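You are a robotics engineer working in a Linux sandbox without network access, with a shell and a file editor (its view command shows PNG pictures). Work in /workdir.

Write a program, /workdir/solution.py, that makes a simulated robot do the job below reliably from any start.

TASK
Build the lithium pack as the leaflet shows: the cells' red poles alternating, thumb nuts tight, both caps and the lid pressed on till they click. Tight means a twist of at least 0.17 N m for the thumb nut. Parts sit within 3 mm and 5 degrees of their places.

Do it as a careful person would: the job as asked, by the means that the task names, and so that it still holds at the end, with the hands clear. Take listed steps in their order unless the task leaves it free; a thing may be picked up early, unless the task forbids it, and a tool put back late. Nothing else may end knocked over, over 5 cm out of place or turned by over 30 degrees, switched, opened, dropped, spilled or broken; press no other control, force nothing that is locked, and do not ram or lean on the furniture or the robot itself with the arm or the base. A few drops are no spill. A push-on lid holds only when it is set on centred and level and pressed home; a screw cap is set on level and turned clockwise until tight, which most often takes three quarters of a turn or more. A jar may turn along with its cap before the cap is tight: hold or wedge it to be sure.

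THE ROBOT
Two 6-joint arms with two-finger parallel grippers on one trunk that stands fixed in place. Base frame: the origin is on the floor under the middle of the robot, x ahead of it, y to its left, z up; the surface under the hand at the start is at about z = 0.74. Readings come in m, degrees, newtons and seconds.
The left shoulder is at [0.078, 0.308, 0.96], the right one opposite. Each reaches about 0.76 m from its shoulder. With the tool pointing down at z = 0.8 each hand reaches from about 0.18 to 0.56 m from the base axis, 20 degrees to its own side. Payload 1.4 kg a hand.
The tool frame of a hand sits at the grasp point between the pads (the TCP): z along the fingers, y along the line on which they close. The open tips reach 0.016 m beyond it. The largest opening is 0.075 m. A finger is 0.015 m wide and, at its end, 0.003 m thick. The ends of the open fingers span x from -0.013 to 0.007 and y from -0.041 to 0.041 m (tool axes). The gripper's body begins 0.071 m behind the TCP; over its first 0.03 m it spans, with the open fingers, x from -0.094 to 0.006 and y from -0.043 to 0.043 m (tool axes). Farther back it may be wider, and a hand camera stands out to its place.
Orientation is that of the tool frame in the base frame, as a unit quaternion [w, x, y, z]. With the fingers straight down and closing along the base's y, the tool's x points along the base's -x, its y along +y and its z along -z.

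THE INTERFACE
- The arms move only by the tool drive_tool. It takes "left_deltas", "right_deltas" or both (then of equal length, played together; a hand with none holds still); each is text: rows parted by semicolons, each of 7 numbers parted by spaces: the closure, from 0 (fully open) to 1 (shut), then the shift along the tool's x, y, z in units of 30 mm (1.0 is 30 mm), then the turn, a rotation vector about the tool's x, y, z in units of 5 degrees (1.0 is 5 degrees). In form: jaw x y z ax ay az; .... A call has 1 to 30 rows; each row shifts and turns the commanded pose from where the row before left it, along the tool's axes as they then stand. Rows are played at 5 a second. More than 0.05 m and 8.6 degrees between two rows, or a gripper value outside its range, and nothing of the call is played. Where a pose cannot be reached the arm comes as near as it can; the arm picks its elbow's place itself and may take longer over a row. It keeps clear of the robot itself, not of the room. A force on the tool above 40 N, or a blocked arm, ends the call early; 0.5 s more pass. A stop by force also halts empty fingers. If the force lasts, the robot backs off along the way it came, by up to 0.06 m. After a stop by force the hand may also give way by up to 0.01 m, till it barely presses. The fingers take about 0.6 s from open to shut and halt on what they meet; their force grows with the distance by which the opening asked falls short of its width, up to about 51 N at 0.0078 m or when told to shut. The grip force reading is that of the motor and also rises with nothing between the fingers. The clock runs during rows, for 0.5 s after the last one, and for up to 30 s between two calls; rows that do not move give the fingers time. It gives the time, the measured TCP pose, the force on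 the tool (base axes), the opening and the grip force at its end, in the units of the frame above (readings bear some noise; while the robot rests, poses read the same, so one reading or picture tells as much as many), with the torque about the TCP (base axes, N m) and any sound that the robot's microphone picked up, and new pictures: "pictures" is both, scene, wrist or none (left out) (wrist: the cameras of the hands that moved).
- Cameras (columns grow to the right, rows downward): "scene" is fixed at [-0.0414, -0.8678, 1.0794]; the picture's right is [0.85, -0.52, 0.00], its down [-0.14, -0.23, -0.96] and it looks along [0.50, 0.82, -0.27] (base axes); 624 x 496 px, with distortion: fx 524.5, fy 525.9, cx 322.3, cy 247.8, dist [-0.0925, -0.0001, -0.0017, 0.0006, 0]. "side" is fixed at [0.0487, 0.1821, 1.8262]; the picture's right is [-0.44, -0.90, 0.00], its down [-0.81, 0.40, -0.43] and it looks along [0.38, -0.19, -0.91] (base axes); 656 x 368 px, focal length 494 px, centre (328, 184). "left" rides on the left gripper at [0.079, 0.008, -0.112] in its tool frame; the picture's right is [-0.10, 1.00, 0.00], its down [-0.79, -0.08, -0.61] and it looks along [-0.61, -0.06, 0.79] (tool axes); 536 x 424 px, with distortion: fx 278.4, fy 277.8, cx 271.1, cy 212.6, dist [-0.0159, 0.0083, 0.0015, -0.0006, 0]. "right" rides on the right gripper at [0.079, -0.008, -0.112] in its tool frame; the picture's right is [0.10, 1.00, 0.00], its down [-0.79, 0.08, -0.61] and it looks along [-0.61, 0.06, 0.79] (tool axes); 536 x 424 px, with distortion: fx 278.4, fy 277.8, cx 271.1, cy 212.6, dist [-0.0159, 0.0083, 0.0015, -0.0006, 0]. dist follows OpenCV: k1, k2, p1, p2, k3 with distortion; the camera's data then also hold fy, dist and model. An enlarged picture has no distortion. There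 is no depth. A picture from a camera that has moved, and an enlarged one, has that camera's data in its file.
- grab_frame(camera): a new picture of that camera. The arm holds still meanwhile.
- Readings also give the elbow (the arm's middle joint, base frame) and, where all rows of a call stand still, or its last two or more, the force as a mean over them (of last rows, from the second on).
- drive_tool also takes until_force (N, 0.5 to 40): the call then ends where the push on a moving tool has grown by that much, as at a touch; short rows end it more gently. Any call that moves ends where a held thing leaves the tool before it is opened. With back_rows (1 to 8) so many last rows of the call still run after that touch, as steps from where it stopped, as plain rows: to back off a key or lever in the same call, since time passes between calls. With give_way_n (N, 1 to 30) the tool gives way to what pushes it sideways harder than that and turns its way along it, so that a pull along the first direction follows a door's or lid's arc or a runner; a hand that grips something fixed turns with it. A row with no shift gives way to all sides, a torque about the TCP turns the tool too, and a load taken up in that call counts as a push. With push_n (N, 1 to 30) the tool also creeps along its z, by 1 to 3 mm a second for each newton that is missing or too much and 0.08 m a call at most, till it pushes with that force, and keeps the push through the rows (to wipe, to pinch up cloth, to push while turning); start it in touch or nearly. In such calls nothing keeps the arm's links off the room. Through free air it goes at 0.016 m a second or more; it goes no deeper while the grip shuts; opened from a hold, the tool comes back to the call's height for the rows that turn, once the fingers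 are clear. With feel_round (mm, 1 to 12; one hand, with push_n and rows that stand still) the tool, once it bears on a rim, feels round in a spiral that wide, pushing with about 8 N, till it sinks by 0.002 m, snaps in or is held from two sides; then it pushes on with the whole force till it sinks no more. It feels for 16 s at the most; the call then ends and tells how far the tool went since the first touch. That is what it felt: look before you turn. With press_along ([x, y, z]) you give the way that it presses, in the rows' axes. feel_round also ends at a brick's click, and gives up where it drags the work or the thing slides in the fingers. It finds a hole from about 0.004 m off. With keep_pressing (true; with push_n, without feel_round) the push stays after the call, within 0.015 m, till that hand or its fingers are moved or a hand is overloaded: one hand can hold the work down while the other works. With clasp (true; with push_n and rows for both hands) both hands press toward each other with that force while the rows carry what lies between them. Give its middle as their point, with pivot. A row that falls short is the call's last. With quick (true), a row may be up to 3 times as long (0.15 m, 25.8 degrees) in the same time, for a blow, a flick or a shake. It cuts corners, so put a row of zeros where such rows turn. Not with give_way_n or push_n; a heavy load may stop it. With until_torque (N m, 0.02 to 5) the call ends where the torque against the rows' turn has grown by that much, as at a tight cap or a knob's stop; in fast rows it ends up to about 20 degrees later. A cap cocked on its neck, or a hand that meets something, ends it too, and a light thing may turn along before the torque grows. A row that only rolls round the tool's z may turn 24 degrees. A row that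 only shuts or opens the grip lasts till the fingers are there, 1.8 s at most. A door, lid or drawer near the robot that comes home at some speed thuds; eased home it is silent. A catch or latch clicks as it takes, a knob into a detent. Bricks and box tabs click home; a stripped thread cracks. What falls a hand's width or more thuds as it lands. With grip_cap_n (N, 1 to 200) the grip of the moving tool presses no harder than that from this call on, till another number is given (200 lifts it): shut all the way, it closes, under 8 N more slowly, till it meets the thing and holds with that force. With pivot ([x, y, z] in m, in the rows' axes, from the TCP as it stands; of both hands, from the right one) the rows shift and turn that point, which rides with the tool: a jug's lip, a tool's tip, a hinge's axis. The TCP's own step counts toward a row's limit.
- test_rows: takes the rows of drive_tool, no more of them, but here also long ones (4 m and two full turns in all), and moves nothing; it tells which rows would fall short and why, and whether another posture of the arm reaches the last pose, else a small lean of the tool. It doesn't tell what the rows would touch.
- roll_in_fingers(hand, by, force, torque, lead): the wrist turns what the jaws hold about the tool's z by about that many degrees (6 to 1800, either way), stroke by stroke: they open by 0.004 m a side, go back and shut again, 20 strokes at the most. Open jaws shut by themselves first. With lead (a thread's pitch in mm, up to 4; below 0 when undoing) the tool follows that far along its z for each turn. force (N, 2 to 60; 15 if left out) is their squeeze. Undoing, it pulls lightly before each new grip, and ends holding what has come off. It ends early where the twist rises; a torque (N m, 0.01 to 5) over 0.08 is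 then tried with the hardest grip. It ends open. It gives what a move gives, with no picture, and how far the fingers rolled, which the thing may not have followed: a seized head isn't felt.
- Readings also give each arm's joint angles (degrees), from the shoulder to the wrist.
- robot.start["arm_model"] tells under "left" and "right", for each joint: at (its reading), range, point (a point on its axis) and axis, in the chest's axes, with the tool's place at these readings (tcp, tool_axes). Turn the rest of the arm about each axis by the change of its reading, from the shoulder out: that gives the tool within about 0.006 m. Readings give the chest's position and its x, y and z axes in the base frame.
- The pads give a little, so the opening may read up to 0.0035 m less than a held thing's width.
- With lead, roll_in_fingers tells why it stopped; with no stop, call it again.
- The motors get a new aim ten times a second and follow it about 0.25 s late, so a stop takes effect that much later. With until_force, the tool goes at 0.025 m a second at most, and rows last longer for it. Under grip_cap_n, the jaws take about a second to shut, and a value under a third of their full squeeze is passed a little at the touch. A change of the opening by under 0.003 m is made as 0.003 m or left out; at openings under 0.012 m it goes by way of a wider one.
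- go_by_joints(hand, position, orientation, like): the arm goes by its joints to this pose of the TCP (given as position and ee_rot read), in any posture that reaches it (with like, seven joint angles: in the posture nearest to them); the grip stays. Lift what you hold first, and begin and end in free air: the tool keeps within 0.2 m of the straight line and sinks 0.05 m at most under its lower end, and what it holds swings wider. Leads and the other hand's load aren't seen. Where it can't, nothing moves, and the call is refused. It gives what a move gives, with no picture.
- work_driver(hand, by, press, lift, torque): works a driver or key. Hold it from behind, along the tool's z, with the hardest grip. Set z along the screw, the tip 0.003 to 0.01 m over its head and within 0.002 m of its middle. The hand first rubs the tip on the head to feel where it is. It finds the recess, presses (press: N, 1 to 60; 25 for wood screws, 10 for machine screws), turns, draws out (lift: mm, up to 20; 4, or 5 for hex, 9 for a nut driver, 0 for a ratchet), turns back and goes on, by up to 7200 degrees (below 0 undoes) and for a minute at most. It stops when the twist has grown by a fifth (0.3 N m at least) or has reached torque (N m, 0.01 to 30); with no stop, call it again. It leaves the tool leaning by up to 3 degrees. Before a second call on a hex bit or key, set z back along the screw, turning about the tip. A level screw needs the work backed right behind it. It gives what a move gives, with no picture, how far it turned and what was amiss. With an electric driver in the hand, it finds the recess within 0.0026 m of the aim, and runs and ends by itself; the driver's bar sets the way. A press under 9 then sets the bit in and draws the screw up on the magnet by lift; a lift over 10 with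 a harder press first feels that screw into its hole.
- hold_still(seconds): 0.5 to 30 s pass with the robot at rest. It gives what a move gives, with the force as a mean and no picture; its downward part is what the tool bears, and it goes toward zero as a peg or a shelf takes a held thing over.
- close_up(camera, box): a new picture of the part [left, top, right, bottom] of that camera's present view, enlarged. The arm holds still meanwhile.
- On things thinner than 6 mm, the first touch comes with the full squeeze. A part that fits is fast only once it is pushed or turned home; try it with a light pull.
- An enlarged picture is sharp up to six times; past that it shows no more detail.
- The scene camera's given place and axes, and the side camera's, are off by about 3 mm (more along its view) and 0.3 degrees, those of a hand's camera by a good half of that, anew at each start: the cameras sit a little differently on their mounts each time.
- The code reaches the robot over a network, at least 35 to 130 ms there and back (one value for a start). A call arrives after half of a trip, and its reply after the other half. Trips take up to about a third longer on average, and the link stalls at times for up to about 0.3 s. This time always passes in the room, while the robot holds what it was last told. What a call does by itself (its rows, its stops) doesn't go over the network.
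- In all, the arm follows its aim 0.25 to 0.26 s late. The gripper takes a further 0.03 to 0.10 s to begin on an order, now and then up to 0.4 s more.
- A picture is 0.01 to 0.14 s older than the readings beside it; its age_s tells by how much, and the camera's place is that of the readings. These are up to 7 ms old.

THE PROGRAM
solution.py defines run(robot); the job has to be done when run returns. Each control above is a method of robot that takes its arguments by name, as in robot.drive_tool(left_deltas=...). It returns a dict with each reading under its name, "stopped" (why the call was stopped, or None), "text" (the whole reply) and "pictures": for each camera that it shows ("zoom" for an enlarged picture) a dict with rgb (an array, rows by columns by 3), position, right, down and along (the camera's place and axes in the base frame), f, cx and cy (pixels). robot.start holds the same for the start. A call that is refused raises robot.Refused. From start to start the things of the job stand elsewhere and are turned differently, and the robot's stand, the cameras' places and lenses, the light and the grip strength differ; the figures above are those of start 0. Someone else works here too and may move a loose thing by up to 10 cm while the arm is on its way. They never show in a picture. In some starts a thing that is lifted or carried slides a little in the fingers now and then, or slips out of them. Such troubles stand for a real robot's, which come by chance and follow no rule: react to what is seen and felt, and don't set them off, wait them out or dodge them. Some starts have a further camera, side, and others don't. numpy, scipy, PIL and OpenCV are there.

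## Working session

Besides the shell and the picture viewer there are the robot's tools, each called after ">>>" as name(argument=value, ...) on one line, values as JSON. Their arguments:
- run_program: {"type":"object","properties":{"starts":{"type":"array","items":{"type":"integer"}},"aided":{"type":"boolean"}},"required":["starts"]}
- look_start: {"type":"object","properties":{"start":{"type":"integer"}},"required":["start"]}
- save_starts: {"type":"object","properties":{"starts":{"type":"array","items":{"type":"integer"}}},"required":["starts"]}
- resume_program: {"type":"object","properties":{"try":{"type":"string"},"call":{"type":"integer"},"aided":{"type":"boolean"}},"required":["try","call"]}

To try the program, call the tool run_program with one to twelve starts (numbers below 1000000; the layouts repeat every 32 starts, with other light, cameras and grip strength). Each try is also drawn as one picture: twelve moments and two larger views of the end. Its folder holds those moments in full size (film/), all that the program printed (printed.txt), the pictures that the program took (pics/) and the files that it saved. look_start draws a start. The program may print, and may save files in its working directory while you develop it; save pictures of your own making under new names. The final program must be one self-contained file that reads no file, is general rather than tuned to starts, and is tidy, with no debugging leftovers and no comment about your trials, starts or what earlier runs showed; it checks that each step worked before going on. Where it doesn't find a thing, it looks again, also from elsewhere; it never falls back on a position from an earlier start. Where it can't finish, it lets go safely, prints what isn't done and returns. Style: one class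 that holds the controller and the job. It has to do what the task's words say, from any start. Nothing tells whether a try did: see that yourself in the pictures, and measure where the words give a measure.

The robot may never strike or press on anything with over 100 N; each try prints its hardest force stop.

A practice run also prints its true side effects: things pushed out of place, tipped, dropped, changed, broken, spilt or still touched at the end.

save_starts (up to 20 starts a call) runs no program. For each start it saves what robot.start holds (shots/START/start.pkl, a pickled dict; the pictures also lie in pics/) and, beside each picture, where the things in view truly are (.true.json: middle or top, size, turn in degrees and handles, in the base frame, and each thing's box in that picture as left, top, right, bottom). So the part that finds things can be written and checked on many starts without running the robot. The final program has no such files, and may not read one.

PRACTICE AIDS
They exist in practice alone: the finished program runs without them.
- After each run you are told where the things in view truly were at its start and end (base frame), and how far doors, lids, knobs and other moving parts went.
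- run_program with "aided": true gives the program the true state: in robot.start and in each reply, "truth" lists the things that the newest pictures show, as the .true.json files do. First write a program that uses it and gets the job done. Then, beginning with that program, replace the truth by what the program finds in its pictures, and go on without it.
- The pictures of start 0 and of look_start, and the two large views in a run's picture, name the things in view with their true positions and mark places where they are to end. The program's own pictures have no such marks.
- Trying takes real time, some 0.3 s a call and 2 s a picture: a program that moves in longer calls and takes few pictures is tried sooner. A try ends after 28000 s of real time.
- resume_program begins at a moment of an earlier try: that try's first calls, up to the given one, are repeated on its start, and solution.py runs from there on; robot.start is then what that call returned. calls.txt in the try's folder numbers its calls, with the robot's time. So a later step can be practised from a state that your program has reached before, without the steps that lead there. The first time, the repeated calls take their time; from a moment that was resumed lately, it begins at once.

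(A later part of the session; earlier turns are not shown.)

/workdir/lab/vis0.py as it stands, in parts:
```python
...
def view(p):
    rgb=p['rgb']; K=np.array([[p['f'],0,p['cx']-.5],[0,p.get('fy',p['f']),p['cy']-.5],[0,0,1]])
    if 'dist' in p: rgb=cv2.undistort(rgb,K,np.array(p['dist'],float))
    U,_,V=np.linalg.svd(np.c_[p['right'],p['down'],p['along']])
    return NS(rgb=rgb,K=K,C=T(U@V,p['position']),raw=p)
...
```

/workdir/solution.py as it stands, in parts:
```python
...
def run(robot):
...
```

View /workdir/tmp/a.png

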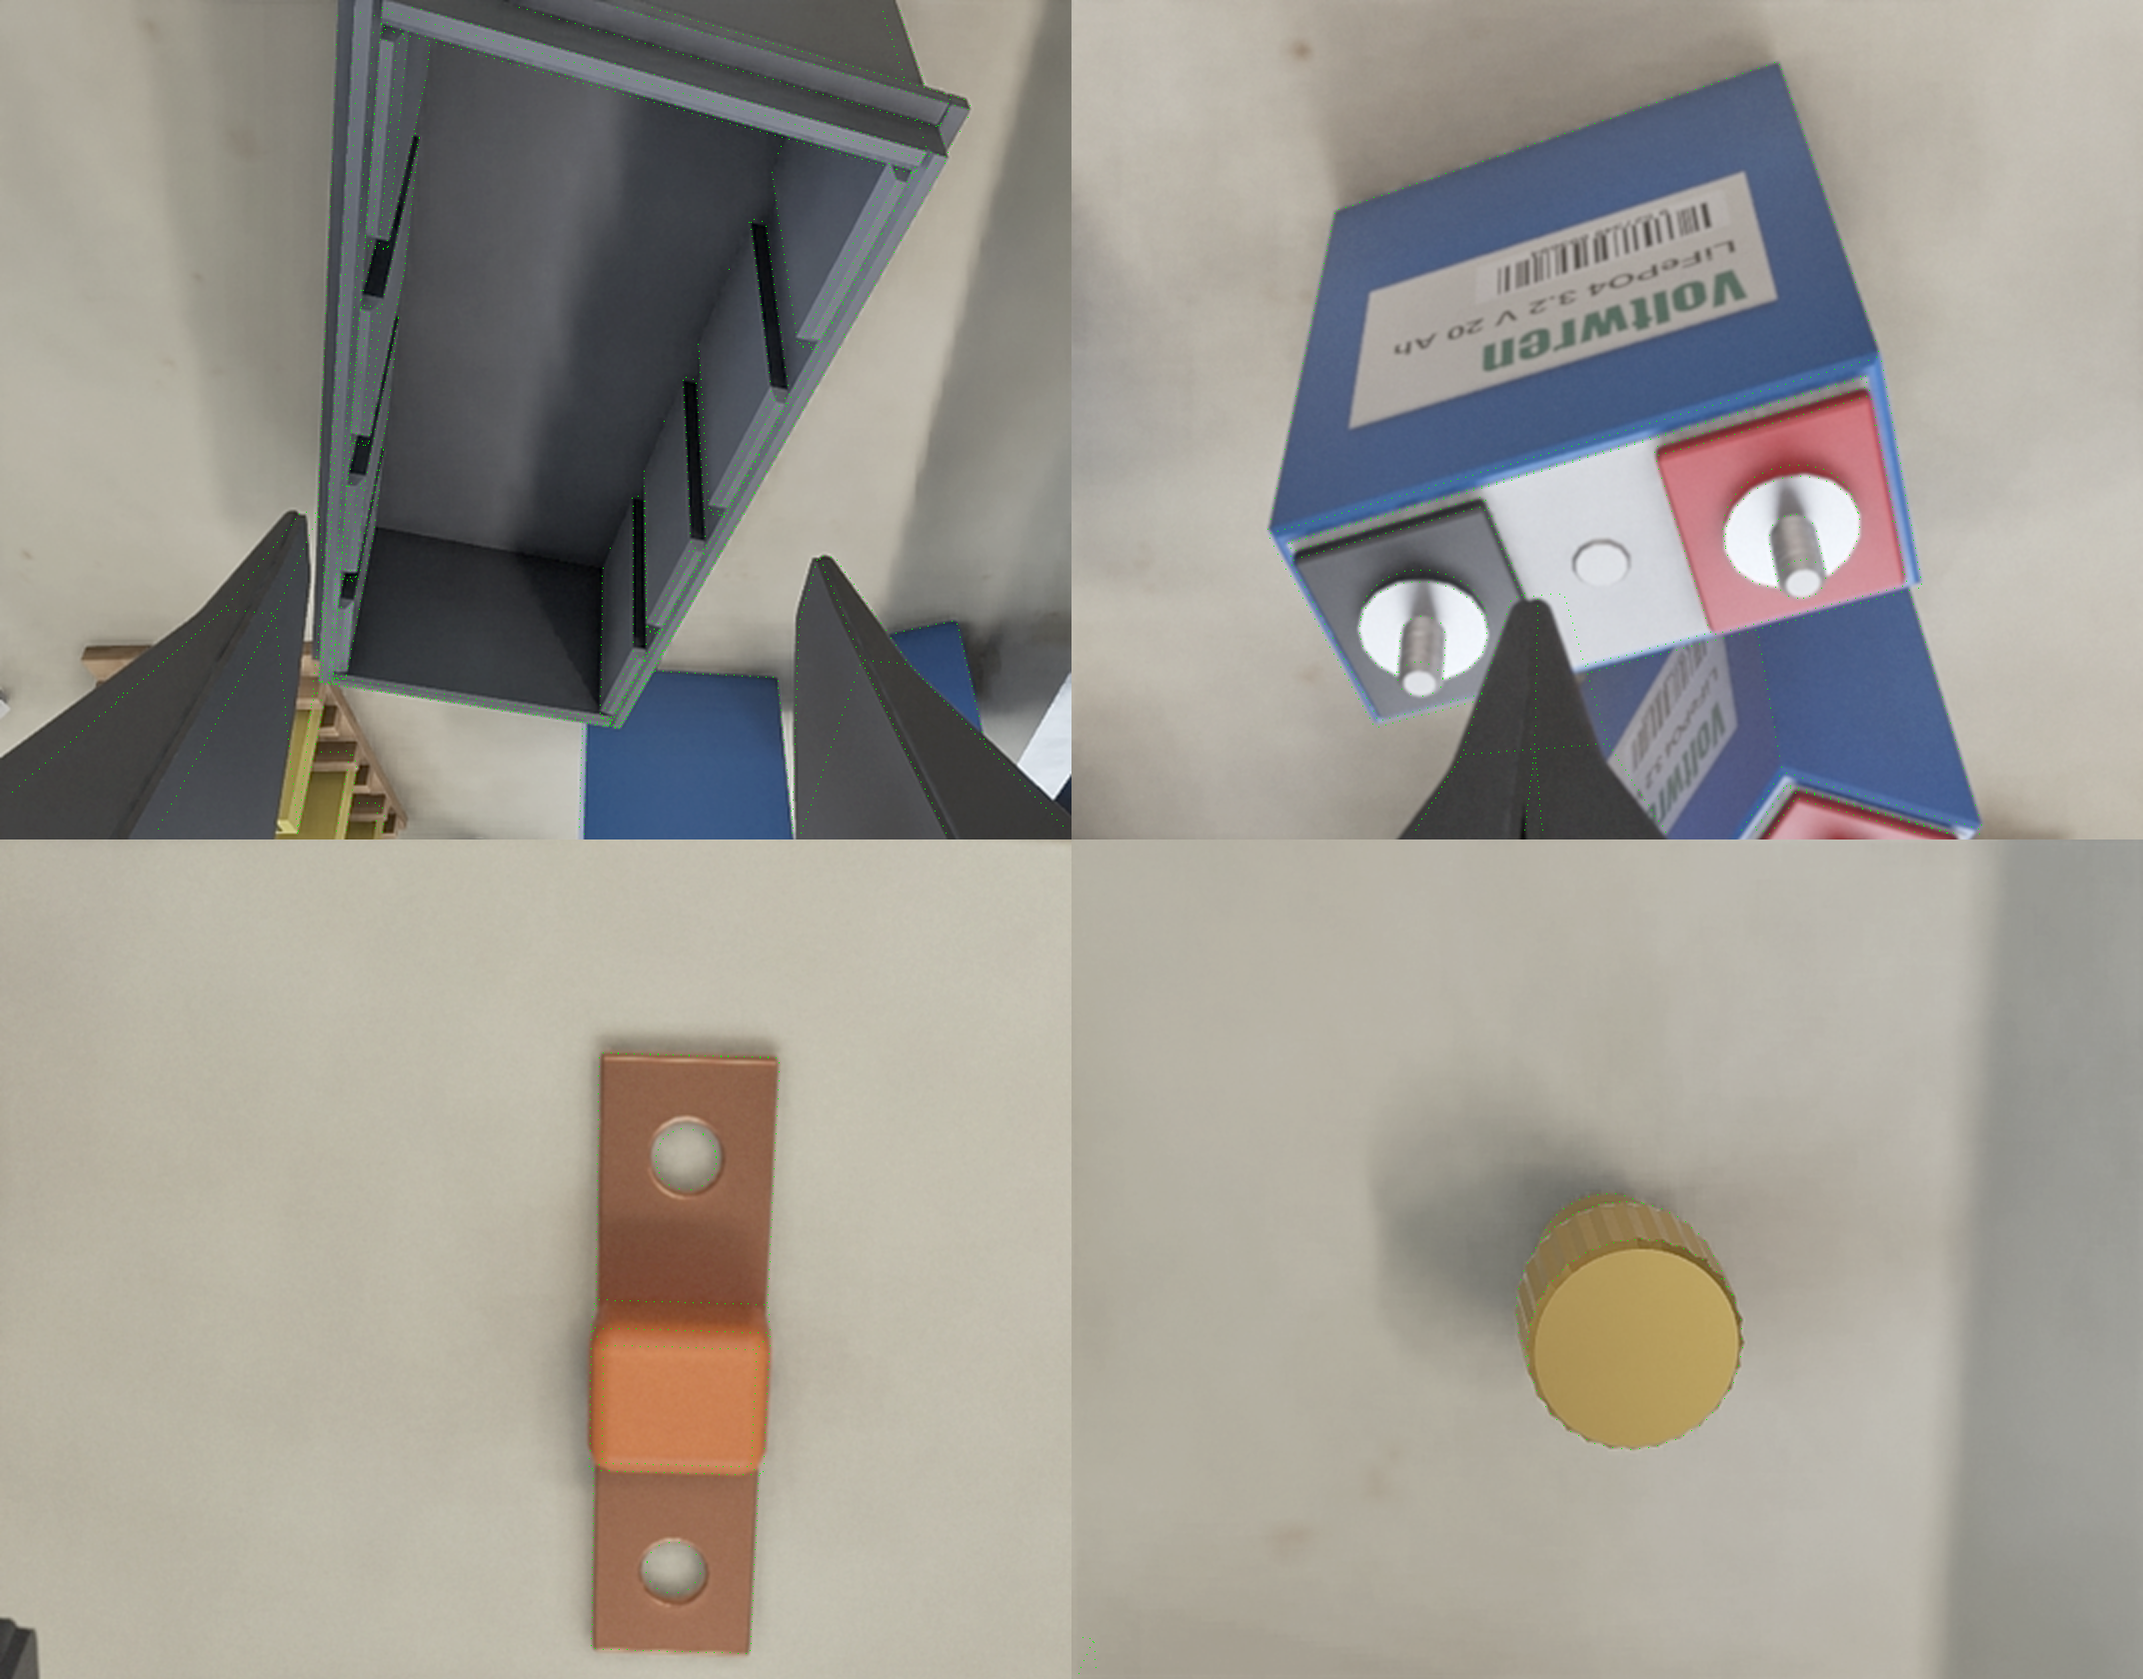

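```bash
cd /workdir/lab; cat > a4.py <<'E'
from fit0 import *
from scipy.optimize import least_squares
out=pickle.load(open('pnp.pkl','rb')); info=pickle.load(open('info.pkl','rb'))
def load(run,h):
    D=[]; prev=None
    for i,f in enumerate(sorted(glob.glob(f'../runs/{run}/shot*.pkl'))):
        p=pickle.load(open(f,'rb'))
        if p['cam']!=h or p['tag'].startswith('zoom'): continue
        q=np.radians(np.array(p['read'][h+'_joint angles'])[J]); dq=q-prev if prev is not None else 0*q; prev=q
        if (run,i) not in info: continue
        v=view(p); S=np.linalg.inv(info[run,i]*0.5)
        if np.sqrt(np.trace(S[:3,:3]))>0.0012: continue
        D.append(NS(q=q,dq=dq,C=v.C,Ct=out[run,i][0],S=S,tag=p['tag'],F=p['read'][h+'_force']))
    return D
if __name__=='__main__':
  for run in('006_start2','006_start14','006_start4'):
    st=pickle.load(open(f'../shots/{run.split("start")[1]}/start.pkl','rb'))
    for h in('left','right'):
        A=Arm(st,h); D=load(run,h)
        for d in D:
            F,P,ax=A.fk(d.q,True); d.F=F
            com=[(P[1]+P[2])/2,(P[2]+P[3])/2,P[4],P[5]+0.03*F[:3,2]]; m=[0.9,0.7,0.5,0.9]; first=[1,2,3,5]
            d.tau=np.array([sum(mm*9.81*np.cross(c-P[j],[0,0,-1])@ax[j] for c,mm,f in zip(com,m,first) if f>=j) for j in range(6)])
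        def err(x,d,mode):
            dq=x[:6].copy()
            if 's' in mode: dq+=x[12:18]*d.tau
            if 'g' in mode: dq+=x[24:30]*(d.q-A.at)
            if 'b' in mode: dq+=x[30:36]*np.tanh(d.tau/0.1)
            if 'h' in mode: dq+=x[36:42]*np.sign(d.dq)*(d.tag=='full')
            C=A.fk(d.q+dq)@inv(d.F)@d.C@T(rot(x[9:12]),x[6:9])
            if 'B' in mode: C=T(rot(x[21:24]),x[18:21])@C
            E=inv(C)@d.Ct; return np.r_[E[:3,3],rv(E[:3,:3])],C
        Ls=[np.linalg.cholesky(np.linalg.inv(d.S+np.diag([3e-4]*3+[1e-3]*3)**2)).T for d in D]
        for mode in('','s','sB','sg','sb','sh'):
            o=least_squares(lambda x:np.concatenate([L@err(x,d,mode)[0] for L,d in zip(Ls,D)]+[x/0.1]),np.zeros(42),loss='soft_l1')
            E=np.array([err(o.x,d,mode)[0] for d in D]); x=o.x
            tip=E[:,:3]+np.cross(E[:,3:],[0,-.03,0.17])
            print(run[4:],h,len(D),'%3s'%mode,'cost %.0f'%o.cost,'rms mm',np.sqrt((E[:,:3]**2).mean(0))*1e3,'deg',np.degrees(np.sqrt((E[:,3:]**2).mean(0))),'tip',np.sqrt((tip**2).mean(0))*1e3,end=' ')
            k={'':0,'s':12,'sB':18,'sg':24,'sb':30,'sh':36}[mode]; print(np.degrees(x[k:k+6]))
            if mode=='s': print('      off',np.degrees(x[:6]),'mount',x[6:9]*1e3,np.degrees(x[9:12]))
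E
python3 a4.py
```

```text
start2 left 11     cost 116 rms mm [2.45 2.89 1.7 ] deg [0.12 0.13 0.07] tip [2.51 2.72 1.75] [-0.17  1.91 -2.31  3.35  0.16 -0.86]
start2 left 11   s cost 93 rms mm [2.1  2.06 1.68] deg [0.22 0.17 0.13] tip [2.14 1.72 1.73] [ 0.   -0.1   0.8  -0.09 -1.19 -0.  ]
      off [ 0.08  2.38 -6.1   3.25  0.23 -0.6 ] mount [-1.99 -2.22  4.6 ] [ 0.15  1.   -1.63]
start2 left 11  sB cost 12 rms mm [0.3  0.34 0.24] deg [0.07 0.09 0.06] tip [0.29 0.28 0.24] [ 1.08 -0.11 -0.22 -0.06 -0.4  -0.2 ]
start2 left 11  sg cost 75 rms mm [1.88 1.87 1.37] deg [0.23 0.23 0.13] tip [1.56 1.29 1.46] [-0.69  4.73  0.03 -1.83  2.56 -0.16]
start2 left 11  sb cost 89 rms mm [2.06 2.14 1.64] deg [0.22 0.15 0.12] tip [2.05 1.85 1.69] [-0.    1.16 -3.37  4.04  0.41 -0.  ]
start2 left 11  sh cost 83 rms mm [2.08 2.06 1.43] deg [0.25 0.17 0.18] tip [1.94 1.55 1.47] [-0.11 -0.08 -0.12 -0.12  0.03 -0.04]Traceback (most recent call last):
  File "/workdir/lab/a4.py", line 37, in <module>
    tip=E[:,:3]+np.cross(E[:,3:],[0,-.03,0.17])
        ~^^^^^^
IndexError: too many indices for array: array is 1-dimensional, but 2 were indexed
```

```bash
cd /workdir/lab; sed -i 's/>0.0012: continue/>0.01: continue/; s/info\[run,i\]\*0.5/info[run,i]*2/' a4.py; sed -i "s/for mode in('','s','sB','sg','sb','sh')/for mode in('B','sB','sBg','sBb','sBh')/; s/k={.*}\[mode\]; print(np.degrees(x\[k:k+6\]))/k={'B':0,'sB':12,'sBg':24,'sBb':30,'sBh':36}[mode]; print(np.degrees(x[k:k+6]))/; s/if mode=='s': print('      off',np.degrees(x\[:6\]),/if mode in('B','sB'): print('      off',np.degrees(x[:6]),'base',x[18:21]*1e3,np.degrees(x[21:24]),/; s/print(run\[4:\],h,len(D)/print(run[9:],h[0],len(D)/; s/'rms mm',np.sqrt((E\[:,:3\]\*\*2).mean(0))\*1e3,'deg',np.degrees(np.sqrt((E\[:,3:\]\*\*2).mean(0))),'tip',np.sqrt((tip\*\*2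).mean(0))\*1e3/'deg',np.degrees(1.5*np.median(abs(E[:,3:]),0)),'tip',1.5*np.median(abs(tip),0)*1e3/" a4.py; python3 a4.py
```

```text
2 l 38   B cost 122 deg [0.16 0.15 0.13] tip [0.33 0.44 0.36] [-0.23  0.5  -0.13  3.16  0.24  0.4 ]
      off [-0.23  0.5  -0.13  3.16  0.24  0.4 ] base [20.24 -0.92 -6.63] [ 0.03 -0.53 -0.11] mount [ 0.36  1.41 -1.79] [ 0.04  0.27 -0.64]
2 l 38  sB cost 83 deg [0.09 0.1  0.1 ] tip [0.38 0.39 0.33] [-0.    0.06  0.06  0.43  1.14  0.  ]
      off [-0.24  0.07 -0.38  3.12  0.35  0.97] base [21.16 -3.39 -3.9 ] [-0.09 -0.57 -0.12] mount [ 1.56 -0.39  0.3 ] [-0.   -0.06 -0.16]
2 l 38 sBg cost 79 deg [0.09 0.12 0.08] tip [0.34 0.35 0.34] [-0.09 -0.23  0.1   0.08  1.66  0.01]
2 l 38 sBb cost 74 deg [0.08 0.1  0.1 ] tip [0.29 0.4  0.34] [ 0.    0.05 -0.23  0.24  0.23  0.  ]
2 l 38 sBh cost 64 deg [0.09 0.08 0.06] tip [0.27 0.36 0.25] [-0.08 -0.01  0.   -0.03 -0.03 -0.02]
2 r 40   B cost 273 deg [0.22 0.12 0.17] tip [0.85 1.19 0.57] [-0.25  0.79  0.2   5.75  0.22  1.29]
      off [-0.25  0.79  0.2   5.75  0.22  1.29] base [ 45.69  -8.99 -13.46] [-0.4  -1.37  0.43] mount [ 3.4   3.23 -4.65] [ 0.13 -1.33  1.38]
2 r 40  sB cost 196 deg [0.16 0.13 0.12] tip [0.66 0.58 0.54] [-0.    0.1   0.03  0.79  1.05  0.  ]
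      off [-0.31 -0.53  0.01  5.98  0.54  1.41] base [ 42.17  -2.47 -11.18] [-0.14 -1.11  0.35] mount [ 2.67  0.41 -1.96] [ 0.01 -1.18  1.13]
2 r 40 sBg cost 180 deg [0.18 0.11 0.11] tip [0.61 0.43 0.5 ] [-0.05  0.06 -0.36  0.18 -0.38  0.02]
2 r 40 sBb cost 192 deg [0.16 0.13 0.13] tip [0.71 0.55 0.5 ] [ 0.   -0.32 -0.09  0.09  0.21 -0.  ]
2 r 40 sBh cost 182 deg [0.18 0.1  0.15] tip [0.46 0.71 0.59] [-0.07 -0.02 -0.03 -0.01 -0.   -0.02]
14 l 40   B cost 177 deg [0.18 0.12 0.2 ] tip [0.5  0.58 0.68] [-0.23  0.45 -0.04  4.06 -0.71  1.31]
      off [-0.23  0.45 -0.04  4.06 -0.71  1.31] base [24.55  4.41 -8.32] [ 0.19 -0.55 -0.16] mount [3.59 2.25 0.44] [ 0.03 -1.38  1.48]
14 l 40  sB cost 104 deg [0.07 0.12 0.14] tip [0.37 0.42 0.45] [-0.    0.09  0.05  0.63  1.08  0.  ]
      off [-0.25 -0.39 -0.16  3.99 -0.59  2.17] base [25.71  1.27 -6.08] [ 0.05 -0.58 -0.17] mount [5.42 0.56 2.68] [ 0.   -1.88  2.21]
14 l 40 sBg cost 97 deg [0.08 0.11 0.1 ] tip [0.3  0.45 0.56] [-0.11  0.69  0.12  0.13  0.72  0.02]
14 l 40 sBb cost 101 deg [0.08 0.1  0.11] tip [0.37 0.5  0.45] [ 0.   -0.2  -0.05  0.19  0.14  0.  ]
14 l 40 sBh cost 73 deg [0.06 0.09 0.07] tip [0.31 0.36 0.37] [-0.09 -0.02  0.01 -0.01 -0.05 -0.01]
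14 r 40   B cost 179 deg [0.12 0.11 0.15] tip [0.65 1.2  0.65] [-0.02  0.82 -0.08  0.82  0.79 -3.62]
      off [-0.02  0.82 -0.08  0.82  0.79 -3.62] base [21.88 -2.73 -7.82] [-0.22 -1.21  0.34] mount [ 3.56  3.74 -3.8 ] [ 0.36 -1.35  1.82]
14 r 40  sB cost 135 deg [0.13 0.1  0.13] tip [0.45 0.79 0.64] [ 0.    0.07  0.11  0.39  0.89 -0.  ]
      off [-0.03  0.04 -0.35  0.78  0.95 -1.52] base [21.62  1.2  -5.6 ] [-0.03 -1.15  0.34] mount [-0.91  1.9  -2.42] [ 0.24 -0.07  0.1 ]
14 r 40 sBg cost 130 deg [0.13 0.11 0.13] tip [0.52 0.77 0.62] [-0.12 -0.49 -0.05 -0.31  1.61 -0.01]
14 r 40 sBb cost 130 deg [0.13 0.08 0.12] tip [0.53 0.68 0.62] [ 0.    0.04 -0.04  0.13  0.14 -0.  ]
14 r 40 sBh cost 122 deg [0.13 0.1  0.1 ] tip [0.55 0.71 0.73] [-0.06 -0.04 -0.01 -0.01 -0.04 -0.01]
4 l 40   B cost 135 deg [0.14 0.13 0.11] tip [0.48 0.54 0.54] [-0.06  0.    0.37 -3.14 -0.88 -2.2 ]
      off [-0.06  0.    0.37 -3.14 -0.88 -2.2 ] base [-6.65  4.41 -2.71] [ 0.27 -0.24  0.18] mount [-3.77  0.96 -3.44] [-0.1   1.45 -1.83]
4 l 40  sB cost 100 deg [0.08 0.12 0.16] tip [0.48 0.38 0.54] [-0.    0.07 -0.14  0.68  0.98  0.  ]
      off [-0.05 -0.72  0.74 -2.77 -0.85 -0.75] base [-6.3   4.94 -2.75] [ 0.32 -0.23  0.17] mount [-0.55 -1.17 -1.25] [-0.18  0.55 -0.73]
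4 l 40 sBg cost 81 deg [0.09 0.09 0.1 ] tip [0.4  0.34 0.44] [-0.24 -0.75 -0.16  0.19  0.54  0.01]
4 l 40 sBb cost 87 deg [0.09 0.11 0.14] tip [0.31 0.35 0.43] [-0.   -0.3   0.51  0.17  0.08  0.01]
4 l 40 sBh cost 70 deg [0.09 0.07 0.07] tip [0.3  0.36 0.39] [-0.1  -0.   -0.02 -0.03 -0.03 -0.03]
4 r 40   B cost 168 deg [0.12 0.18 0.21] tip [0.73 0.91 0.68] [-0.14  0.48 -0.05  0.8  -0.01 -1.93]
      off [-0.14  0.48 -0.05  0.8  -0.01 -1.93] base [14.8  -4.33 -6.42] [-0.22 -0.74  0.1 ] mount [ 6.81  2.88 -1.07] [-0.01 -1.43  2.05]
4 r 40  sB cost 140 deg [0.19 0.2  0.12] tip [0.61 0.85 0.66] [ 0.    0.06  0.04  0.4   1.07 -0.  ]
      off [-0.13 -0.28 -0.16  0.9   0.12 -1.84] base [12.23 -1.61 -4.85] [-0.11 -0.56  0.07] mount [6.37 1.29 0.56] [-0.13 -1.34  1.94]
4 r 40 sBg cost 119 deg [0.14 0.19 0.1 ] tip [0.63 0.56 0.57] [-0.27 -0.08 -0.24 -0.31  0.78 -0.03]
4 r 40 sBb cost 128 deg [0.19 0.18 0.11] tip [0.55 0.73 0.56] [-0.   -0.15 -0.17  0.23  0.11 -0.  ]
4 r 40 sBh cost 94 deg [0.18 0.13 0.08] tip [0.37 0.7  0.57] [-0.13 -0.02  0.01 -0.01 -0.03 -0.01]
```

```bash
cd /workdir; ls -la; ls lab runs
```

```text
total 56
drwxr-xr-x  9 agent agent 4096 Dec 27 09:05 .
drwxr-xr-x 22 root  root  4096 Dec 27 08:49 ..
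drwxr-xr-x  2 agent agent 4096 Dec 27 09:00 __pycache__
-rw-r--r--  1 agent agent 3119 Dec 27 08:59 dev.py
-rw-r--r--  1 agent agent 1842 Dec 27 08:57 kin.py
drwxr-xr-x  2 agent agent 4096 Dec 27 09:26 lab
-rw-r--r--  1 agent agent  664 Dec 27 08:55 mont.py
drwxr-xr-x  2 agent agent 4096 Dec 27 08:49 pics
drwxr-xr-x 11 agent agent 4096 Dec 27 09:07 runs
drwxr-xr-x 18 agent agent 4096 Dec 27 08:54 shots
-rw-r--r--  1 agent agent 2153 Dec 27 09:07 solution.py
drwxr-xr-x  3 agent agent 4096 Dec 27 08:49 start0
drwxr-xr-x  2 agent agent 4096 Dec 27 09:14 tmp
lab:
a1.py
a2.py
a3.py
a4.py
colours.pkl
dims.pkl
fit0.py
geo0.py
info.pkl
man.py
pnp.pkl
show.py
vis0.py

runs:
002_start0
003_start0
004_start12
004_start14
004_start2
005_start0
006_start14
006_start2
006_start4
```

```bash
cd /workdir; cat kin.py dev.py; cat solution.py
```

```text
import numpy as np
from scipy.spatial.transform import Rotation as Rot
J=[0,1,3,4,5,6]
def rot(v): return Rot.from_rotvec(v).as_matrix()
def rz(a): return rot([0,0,a])
def ry(a): return rot([0,a,0])
def rx(a): return rot([a,0,0])
def T(R=None,p=None):
    M=np.eye(4)
    if R is not None: M[:3,:3]=R
    if p is not None: M[:3,3]=p
    return M
def inv(M): return T(M[:3,:3].T,-M[:3,:3].T@M[:3,3])
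def rv(R): return Rot.from_matrix(R).as_rotvec()
def q2R(q): return Rot.from_quat([q[1],q[2],q[3],q[0]]).as_matrix()
def R2q(R):
    q=Rot.from_matrix(R).as_quat(); return [q[3],q[0],q[1],q[2]]
DOWN=np.diag([-1.,1,-1])
class Arm:
    def __init__(s,start,hand):
        m=start['arm_model'][hand]
        c=np.array(start['chest position'])
        s.at=np.radians(np.array(m['at'])[J]); s.rng=np.radians(np.array(m['range'])[J])
        s.pt=np.array(m['point'])[J]+c; s.ax=np.array(m['axis'])[J]; s.ax/=np.linalg.norm(s.ax,axis=1)[:,None]
        U,_,V=np.linalg.svd(np.array(m['tool_axes']).T)
        s.M=T(U@V,np.array(m['tcp'])+c)
    def fk(s,q,full=False):
        G=np.eye(4); P=[];A=[]
        for i in range(6):
            P.append(G[:3,:3]@s.pt[i]+G[:3,3]);A.append(G[:3,:3]@s.ax[i])
            R=rot(s.ax[i]*(q[i]-s.at[i])); G=G@T(R,s.pt[i]-R@s.pt[i])
        G=G@s.M
        return (G,np.array(P),np.array(A)) if full else G
    def ik(s,G,q0=None,it=60):
        q=s.at.copy() if q0 is None else q0.copy()
        for k in range(it):
            F,P,A=s.fk(q,True)
            e=np.r_[G[:3,3]-F[:3,3],0.2*rv(G[:3,:3]@F[:3,:3].T)]
            if np.linalg.norm(e)<1e-5: break
            Jm=np.vstack([np.cross(A,F[:3,3]-P).T,0.2*A.T])
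            dq=np.linalg.solve(Jm.T@Jm+1e-5*np.eye(6),Jm.T@e)
            dq*=min(1,0.4/np.abs(dq).max())
            q=np.clip(q+dq,s.rng[:,0],s.rng[:,1])
        return q,np.linalg.norm(e)
import numpy as np, pickle, time, cv2
from kin import *
CAM={'left':(np.array([0.079,0.008,-0.112])),'right':np.array([0.079,-0.008,-0.112])}
class Dev:
    def __init__(s,robot):
        s.r=robot; s.last=dict(robot.start)
        st=robot.start if 'arm_model' in robot.start else pickle.load(open('/workdir/shots/0/start.pkl','rb'))
        s.arm={h:Arm(st,h) for h in('left','right')}
        s.cmd={h:s.meas(h) for h in s.arm}; s.jaw={h:0. for h in s.arm}
        s.f=open('log.txt','w'); s.shots=[]
    def log(s,*a): print(*a,file=s.f,flush=True)
    def meas(s,h): return T(q2R(s.last[h+'_ee_rot']),s.last[h+'_position'])
    def q(s,h): return np.radians(np.array(s.last[h+'_joint angles'])[J])
    def upd(s,r): s.last.update(r); return r
    def extra(s,r): return [l for l in r['text'].split('\n') if not l.startswith(('left_','right_','chest','time','left joints','right joints'))]
    def rows(s,h,G,step=0.03,turn=7.,jaw=None):
        A=s.cmd[h]; d=G[:3,3]-A[:3,3]; w=rv(A[:3,:3].T@G[:3,:3])
        n=max(1,int(np.ceil(max(np.linalg.norm(d)/step,np.degrees(np.linalg.norm(w))/turn)-1e-6)))
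        if jaw is not None: s.jaw[h]=jaw
        out=[]
        for k in range(n):
            R=A[:3,:3]@rot(w*k/n)
            out.append(' '.join('%.5f'%v for v in [s.jaw[h],*(R.T@d/n/0.03),*(np.degrees(w)/n/5)]))
        return out
    def move(s,h,G,step=0.03,turn=7.,jaw=None,still=0,**k):
        rows=s.rows(h,G,step,turn,jaw)+['%.4f 0 0 0 0 0 0'%s.jaw[h]]*still
        for i in range(0,len(rows),30):
            r=s.upd(s.r.drive_tool(**{h+'_deltas':';'.join(rows[i:i+30])},**k))
            if r['stopped']: break
        s.cmd[h]=G.copy() if not r['stopped'] else s.meas(h)
        if s.extra(r): s.log('  extra',r['stopped'],s.extra(r))
        return r
    def goj(s,h,G):
        r=s.upd(s.r.go_by_joints(hand=h,position=[float(v) for v in G[:3,3]],orientation=[float(v) for v in R2q(G[:3,:3])])); s.cmd[h]=G.copy(); return r
    def state(s,h,tag=''):
        l=s.last; M=s.meas(h)
        s.log(tag,'t',l['time'],l[h+'_position'],'err',np.round((M[:3,3]-s.cmd[h][:3,3])*1000,1),np.round(np.degrees(rv(M[:3,:3]@s.cmd[h][:3,:3].T)),1),'F',l[h+'_force'],'M',l[h+'_moment'],'open',l[h+'_opening'],l[h+'_gripper_force'])
    def shot(s,cam,box=None,tag=''):
        r=s.r.grab_frame(camera=cam) if box is None else s.r.close_up(camera=cam,box=[int(b) for b in box])
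        p=dict(r['pictures'][cam if box is None else 'zoom']); p['cam']=cam; p['tag']=tag; p['truth']=r.get('truth')
        p['read']={k:v for k,v in s.last.items() if k.startswith(('left_','right_','time'))}
        s.shots.append(p); pickle.dump(p,open('shot%03d.pkl'%len(s.shots),'wb'))
        return p
def proj(p,X):
    X=np.atleast_2d(X)-p['position']; z=X@p['along']; x=X@p['right']/z; y=X@p['down']/z
    if 'dist' in p:
        k1,k2,p1,p2,k3=p['dist']; r2=x*x+y*y; g=1+k1*r2+k2*r2*r2+k3*r2**3
        x,y=x*g+2*p1*x*y+p2*(r2+2*x*x),y*g+p1*(r2+2*y*y)+2*p2*x*y
    return np.c_[p['f']*x+p['cx'],p.get('fy',p['f'])*y+p['cy']]
def pose(x,y,z,yaw=0,tilt=0):
    return T(rz(np.radians(yaw))@ry(-np.radians(tilt))@DOWN,[x,y,z])
import sys; sys.path.insert(0,'/workdir')
from dev import *
def run(robot):
    d=Dev(robot)
    tr=robot.start['truth']; rng=np.random.default_rng(1)
    def zoom(cam,p,X,size,tag):
        u=proj(p,X)[0]; hgt,w=p['rgb'].shape[:2]; a=size/2; b=a*hgt/w
        u=np.clip(u,[a,b],[w-a,hgt-b])
        d.shot(cam,[u[0]-a,u[1]-b,u[0]+a,u[1]+b],tag)
    for h,o,sg in(('left','right',1),('right','left',-1)):
        d.move(o,pose(0.2,-sg*0.52,1.0,-sg*50),step=0.045,turn=8)
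        A=d.arm[h]; n=0; first=None
        while n<34:
            k=rng.choice([0,0,0,0,1,2,3,4,6] if h=='left' else [0,0,0,0,0,8,9,14,15]); c=np.array(tr[k]['centre'])
            z=rng.uniform(0.9,1.0) if (h=='left') else rng.uniform(0.88,0.98)
            yaw=rng.uniform(-130,130); tilt=rng.choice([0,0,0,10,20,35]); roll=rng.choice([0,0,0,10,-10])
            G=pose(0,0,0,yaw,tilt)@T(rx(np.radians(roll)))
            ray=G[:3,:3]@np.array([-np.sin(0.36),0,np.cos(0.36)]); off=G[:3,:3]@CAM[h]
            cam=c-ray*(c[2]-z-off[2])/ray[2]; G[:3,3]=cam-off
            if G[0,3]<0.22 or G[0,3]>0.5 or G[1,3]*sg<-0.12: continue
            q,e=A.ik(G,d.q(h))
            if e>1e-4 or (q-A.rng[:,0]).min()<0.03 or (A.rng[:,1]-q).min()<0.03: continue
            B=d.cmd[h]; ok=True; qq=d.q(h)
            for t in np.linspace(0,1,12):
                qq,e=A.ik(T(B[:3,:3]@rot(t*rv(B[:3,:3].T@G[:3,:3])),B[:3,3]*(1-t)+G[:3,3]*t),qq); ok&=e<1e-3
            if not ok: continue
            d.move(h,G,step=0.045,turn=8,still=1,jaw=0. if n%2 else 1.); n+=1
            d.state(h); p=d.shot(h,tag='full')
            if n%2==0 or k: zoom(h,p,c+[0,0,0.02*(k<8)],300 if k==0 else 200 if k<8 else 120,'zoom%d'%k)
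            if first is None and k==0: first=G
        for v in ([0.03,0,0,0,0,0],[-0.03,0,0,0,0,0],[0,0.03,0,0,0,0],[0,-0.03,0,0,0,0],[0,0,0,0,0,0.3],[0,0,0,0,0,-0.3]):
            try: 
                if v[0]>0: d.goj(h,first)
            except robot.Refused: first=d.cmd[h]
            d.move(h,first@T(rot(v[3:]),v[:3])); d.move(h,first,still=1); d.state(h,'rep'); d.shot(h,tag='rep')
        try: d.goj(h,pose(0.3,sg*0.3,0.99,0))
        except robot.Refused: pass
```

```bash
cd /workdir; cat lab/vis0.py lab/geo0.py
```

```text
import sys; sys.path.insert(0,'/workdir')
import numpy as np, cv2, pickle, glob
from kin import *
from types import SimpleNamespace as NS
def loft(low,high,paint):
    V=np.vstack([low,high]).astype(float)/1000; n=len(low); i=np.arange(n); j=(i+1)%n
    N=np.vstack([np.cross(V[j+n]-V[i],V[i+n]-V[j]),np.cross(V[:n],V[j]).sum(0),np.cross(V[n:],V[j+n]).sum(0)])
    N/=np.linalg.norm(N,axis=1)[:,None]
    on=np.vstack([(V[i]+V[j]+V[i+n]+V[j+n])/4,V[0],V[n]])
    N*=np.sign(((on-V.mean(0))*N).sum(1))[:,None]
    E=np.vstack([np.c_[i,j,i,0*i+n],np.c_[i+n,j+n,i,0*i+n+1],np.c_[i,i+n,i,(i-1)%n]])
    return NS(V=V,N=N,d=(on*N).sum(1),E=E,paint=paint)
def rect(x0,x1,y0,y1,z): return [(x0,y0,z),(x1,y0,z),(x1,y1,z),(x0,y1,z)]
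def box(x,y,z0,z1,paint,cx=0,cy=0,taper=0):
    return loft(rect(cx-x/2,cx+x/2,cy-y/2,cy+y/2,z0),rect(cx-x/2+taper,cx+x/2-taper,cy-y/2+taper,cy+y/2-taper,z1),paint)
def drum(d,z0,z1,paint,cx=0,cy=0,d1=None,n=24):
    a=np.arange(n)*2*np.pi/n
    ring=lambda d,z:np.c_[cx+d/2*np.cos(a),cy+d/2*np.sin(a),0*a+z]
    return loft(ring(d,z0),ring(d1 or d,z1),paint)
def view(p):
    rgb=p['rgb']; K=np.array([[p['f'],0,p['cx']-.5],[0,p.get('fy',p['f']),p['cy']-.5],[0,0,1]])
    if 'dist' in p: rgb=cv2.undistort(rgb,K,np.array(p['dist'],float))
    U,_,V=np.linalg.svd(np.c_[p['right'],p['down'],p['along']])
    return NS(rgb=rgb,K=K,C=T(U@V,p['position']),raw=p)
def app(M,X): return X@M[:3,:3].T+M[:3,3]
def pix(K,X): return X[...,:2]/X[...,2:]*[K[0,0],K[1,1]]+K[:2,2]
def render(v,items):
    """items: (solids, camera<-thing)"""
    H,W=v.rgb.shape[:2]; K=v.K
    near=np.zeros((H,W),np.float32); lab=np.full((H,W),-1,np.int16); tab=[]
    xs=((np.arange(W)-K[0,2])/K[0,0]).astype(np.float32); ys=((np.arange(H)-K[1,2])/K[1,1]).astype(np.float32)
    for ti,(solids,M) in enumerate(items):
        for si,s in enumerate(solids):
            tab.append((ti,si,s.paint))
            X=app(M,s.V)
            if X[:,2].min()<0.01: continue
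            u=pix(K,X); lo=np.maximum(np.floor(u.min(0)),0).astype(int); hi=np.minimum(np.ceil(u.max(0))+1,[W,H]).astype(int)
            if (hi<=lo).any(): continue
            m=np.zeros(hi[::-1]-lo[::-1],np.uint8)
            cv2.fillConvexPoly(m,cv2.convexHull(np.round((u-lo)*16).astype(np.int32)),1,shift=4)
            N=s.N@M[:3,:3].T; d=s.d+N@M[:3,3]; fr=d<-1e-6
            if not fr.any(): continue
            A=(N[fr]/d[fr,None]).astype(np.float32)
            w=(A[:,0,None,None]*xs[lo[0]:hi[0]]+(A[:,1,None]*ys[lo[1]:hi[1]]+A[:,2,None])[:,:,None]).min(0)
            w=np.maximum(w,1/X[:,2].max())
            win=np.s_[lo[1]:hi[1],lo[0]:hi[0]]
            m=(m>0)&(w>near[win]); near[win][m]=w[m]; lab[win][m]=len(tab)-1
    return lab,near,tab
def samples(v,solids,M,near,gap=5):
    H,W=v.rgb.shape[:2]; eye=inv(M)[:3,3]; out=[]
    for si,s in enumerate(solids):
        fr=s.N@eye>s.d; a,b=fr[s.E[:,2]],fr[s.E[:,3]]
        keep=(a!=b)|(a&b&((s.N[s.E[:,2]]*s.N[s.E[:,3]]).sum(1)<0.85))
        X=app(M,s.V)
        if X[:,2].min()<0.01: continue
        u=pix(v.K,X); E=s.E[keep]
        L=np.linalg.norm(u[E[:,0]]-u[E[:,1]],axis=1); n=np.clip(np.round(L/gap),1,150).astype(int)*(L>1)
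        e=np.repeat(np.arange(len(E)),n); t=(np.arange(n.sum())-np.repeat(np.cumsum(n)-n,n)+.5)/n[e]
        tg=(u[E[e,1]]-u[E[e,0]])/L[e,None]
        out.append(np.c_[0*e+si,E[e,0],E[e,1],t,s.V[E[e,0]]*(1-t[:,None])+s.V[E[e,1]]*t[:,None],-tg[:,1],tg[:,0]])
    if not out: return np.zeros((0,9))
    o=np.vstack(out); X=app(M,o[:,4:7]); u=pix(v.K,X)
    ok=(u>3).all(1)&(u<[W-4,H-4]).all(1); o,X,u=o[ok],X[ok],u[ok]
    def depth(k):
        w=np.round(u+k*o[:,7:9]).astype(int); return 1/np.maximum(near[w[:,1],w[:,0]],1e-3)
    vis=np.maximum(depth(1.2),depth(-1.2))>X[:,2]-(0.0004+1.5*X[:,2]/v.K[0,0])
    return o[vis]
def overlay(v,items,out=None,scale=2,crop=None,col=(0,255,0)):
    lab,near,tab=render(v,items)
    im=cv2.resize(np.clip(255*(v.rgb/255.)**0.7,0,255).astype(np.uint8),None,fx=scale,fy=scale,interpolation=cv2.INTER_CUBIC)
    for solids,M in items:
        o=samples(v,solids,M,near,gap=4)
        for u in pix(v.K,app(M,o[:,4:7])):
            x,y=np.round((u+.5)*scale-.5).astype(int); im[y,x]=col
    if crop: im=im[crop[1]*scale:crop[3]*scale,crop[0]*scale:crop[2]*scale]
    if out: cv2.imwrite(out,im[...,::-1])
    return im
def shots(run): return [view(pickle.load(open(f,'rb'))) for f in sorted(glob.glob(f'/workdir/runs/{run}/shot*.pkl'))]
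def grid(v,out,crop,scale=3,gamma=0.6):
    x0,y0,x1,y1=crop
    im=cv2.resize(np.clip(255*(v.rgb[y0:y1,x0:x1]/255.)**gamma,0,255).astype(np.uint8),None,fx=scale,fy=scale,interpolation=cv2.INTER_CUBIC)
    if out: cv2.imwrite(out,im[...,::-1])
    return im
from vis0 import *
DIM={'case':dict(Lx=101.5,Ly=52.5,H=68,Wx=97.5,Wy=48.5,l0=54.5,l1=58,c=1,m=15,mh=14,mz=32,P=50,mt=0.5,Iy=40.5,rw=18.5,rz=68,rc=1.3,t=4,px=8,pw=2,zs=1.5),
'cell':dict(X=36,Y=80,H=100,tx=32,ty=76,tz=100.4,px=30,py=26.7,pz=102.5,pc=24.6,s=25,wd=17,wz=105,sd=6,sz=115,zs=1.5),
'spacer':dict(X=12,Y=88,H=62,hx=8,hy=6,hp=9),
'bar':dict(X=72,Y=20,t=2,bx=17,by=21,bz=14,r=1.5,hd=7,hc=25,zs=1.5),
'nut':dict(d0=15,z0=13,d1=21.5,z1=24,zs=1.5),
'cap':dict(d=22,z=24,r=3,zs=1.5)}
def build(kind,D=None):
    d=NS(**{**DIM[kind],**(D or {})}); S=[]
    if kind=='case':
        S.append(box(2*d.Wx-3,2*d.Wy-3,2,4,'dark'))
        for s in(-1,1):
            for (x,y,cx,cy) in((2*d.Wx,d.t,0,s*(d.Wy-d.t/2)),(d.t,2*d.Wy-2*d.t,s*(d.Wx-d.t/2),0)):
                S+=[box(x,y,d.zs,d.H-d.c,'dark',cx,cy),box(x,y,d.H-d.c,d.H,'dark',cx,cy,d.c)]
            S+=[box(2*d.Lx,d.Ly-d.Wy,d.l0,d.l1,'dark',0,s*(d.Ly+d.Wy)/2),box(d.Lx-d.Wx,2*d.Wy,d.l0,d.l1,'dark',s*(d.Lx+d.Wx)/2,0)]
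            for k in range(4):
                w=d.Wy-d.t-d.Iy; a=(2*d.rw,w); c=((k-1.5)*d.P,s*(d.Iy+w/2))
                S+=[box(*a,3,d.rz-d.rc,'dark',*c),box(*a,d.rz-d.rc,d.rz,'dark',*c,d.rc)]
        for k in range(4):
            x=(k-1.5)*d.P
            S.append(box(2*d.m,d.mt,d.mz-d.mh,d.mz+d.mh,['red','dark'][k%2],x,-d.Wy-d.mt/2))
            S.append(box(2*d.px,.1,d.mz-d.pw,d.mz+d.pw,'white',x,-d.Wy-d.mt-.05))
            if k%2==0: S.append(box(2*d.pw,.1,d.mz-d.px,d.mz+d.px,'white',x,-d.Wy-d.mt-.05))
    if kind=='cell':
        S=[box(d.X,d.Y,d.zs,d.H,'blue'),box(d.tx,d.ty,d.H,d.tz,'white')]
        for s,p in((-1,'red'),(1,'dark')):
            S+=[box(d.px,d.py,d.tz,d.pz,p,0,s*d.pc),drum(d.wd,d.pz,d.wz,'steel',0,s*d.s),drum(d.sd,d.wz,d.sz,'steel',0,s*d.s,n=12)]
    if kind=='spacer':
        S=[box(d.X,d.Y,0,d.H,'yellow')]+[box(d.hx,d.hy,d.H,d.H+.1,'vent',0,(k-4)*d.hp) for k in range(9)]
    if kind=='bar':
        S=[box(d.X,d.Y,d.zs,d.t,'copper'),box(d.bx,d.by,d.t,d.bz-d.r,'orange'),box(d.bx,d.by,d.bz-d.r,d.bz,'orange',taper=d.r)]+[drum(d.hd,d.t,d.t+.05,'hole',s*d.hc,0,n=16) for s in(-1,1)]
    if kind=='nut':
        S=[drum(d.d0,d.zs,d.z0,'brass'),drum(d.d1,d.z0,d.z1,'brass')]
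    if kind=='cap':
        S=[drum(d.d,0,d.z-d.r,'red'),drum(d.d,d.z-d.r,d.z,'red',d1=d.d-1.4*d.r)]
    return S
KIND={'cell case':'case','lithium cell':'cell','air spacer':'spacer','bus bar':'bar','thumb nut':'nut'}
def truthpose(t): return T(rz(np.radians(t['yaw'])),[*t['centre'][:2],t['foot_top_z'][0]])
def starttruth(i):
    import json
    return json.load(open(f'/workdir/shots/{i%32}/pics/000_scene.true.json'))['things']
```

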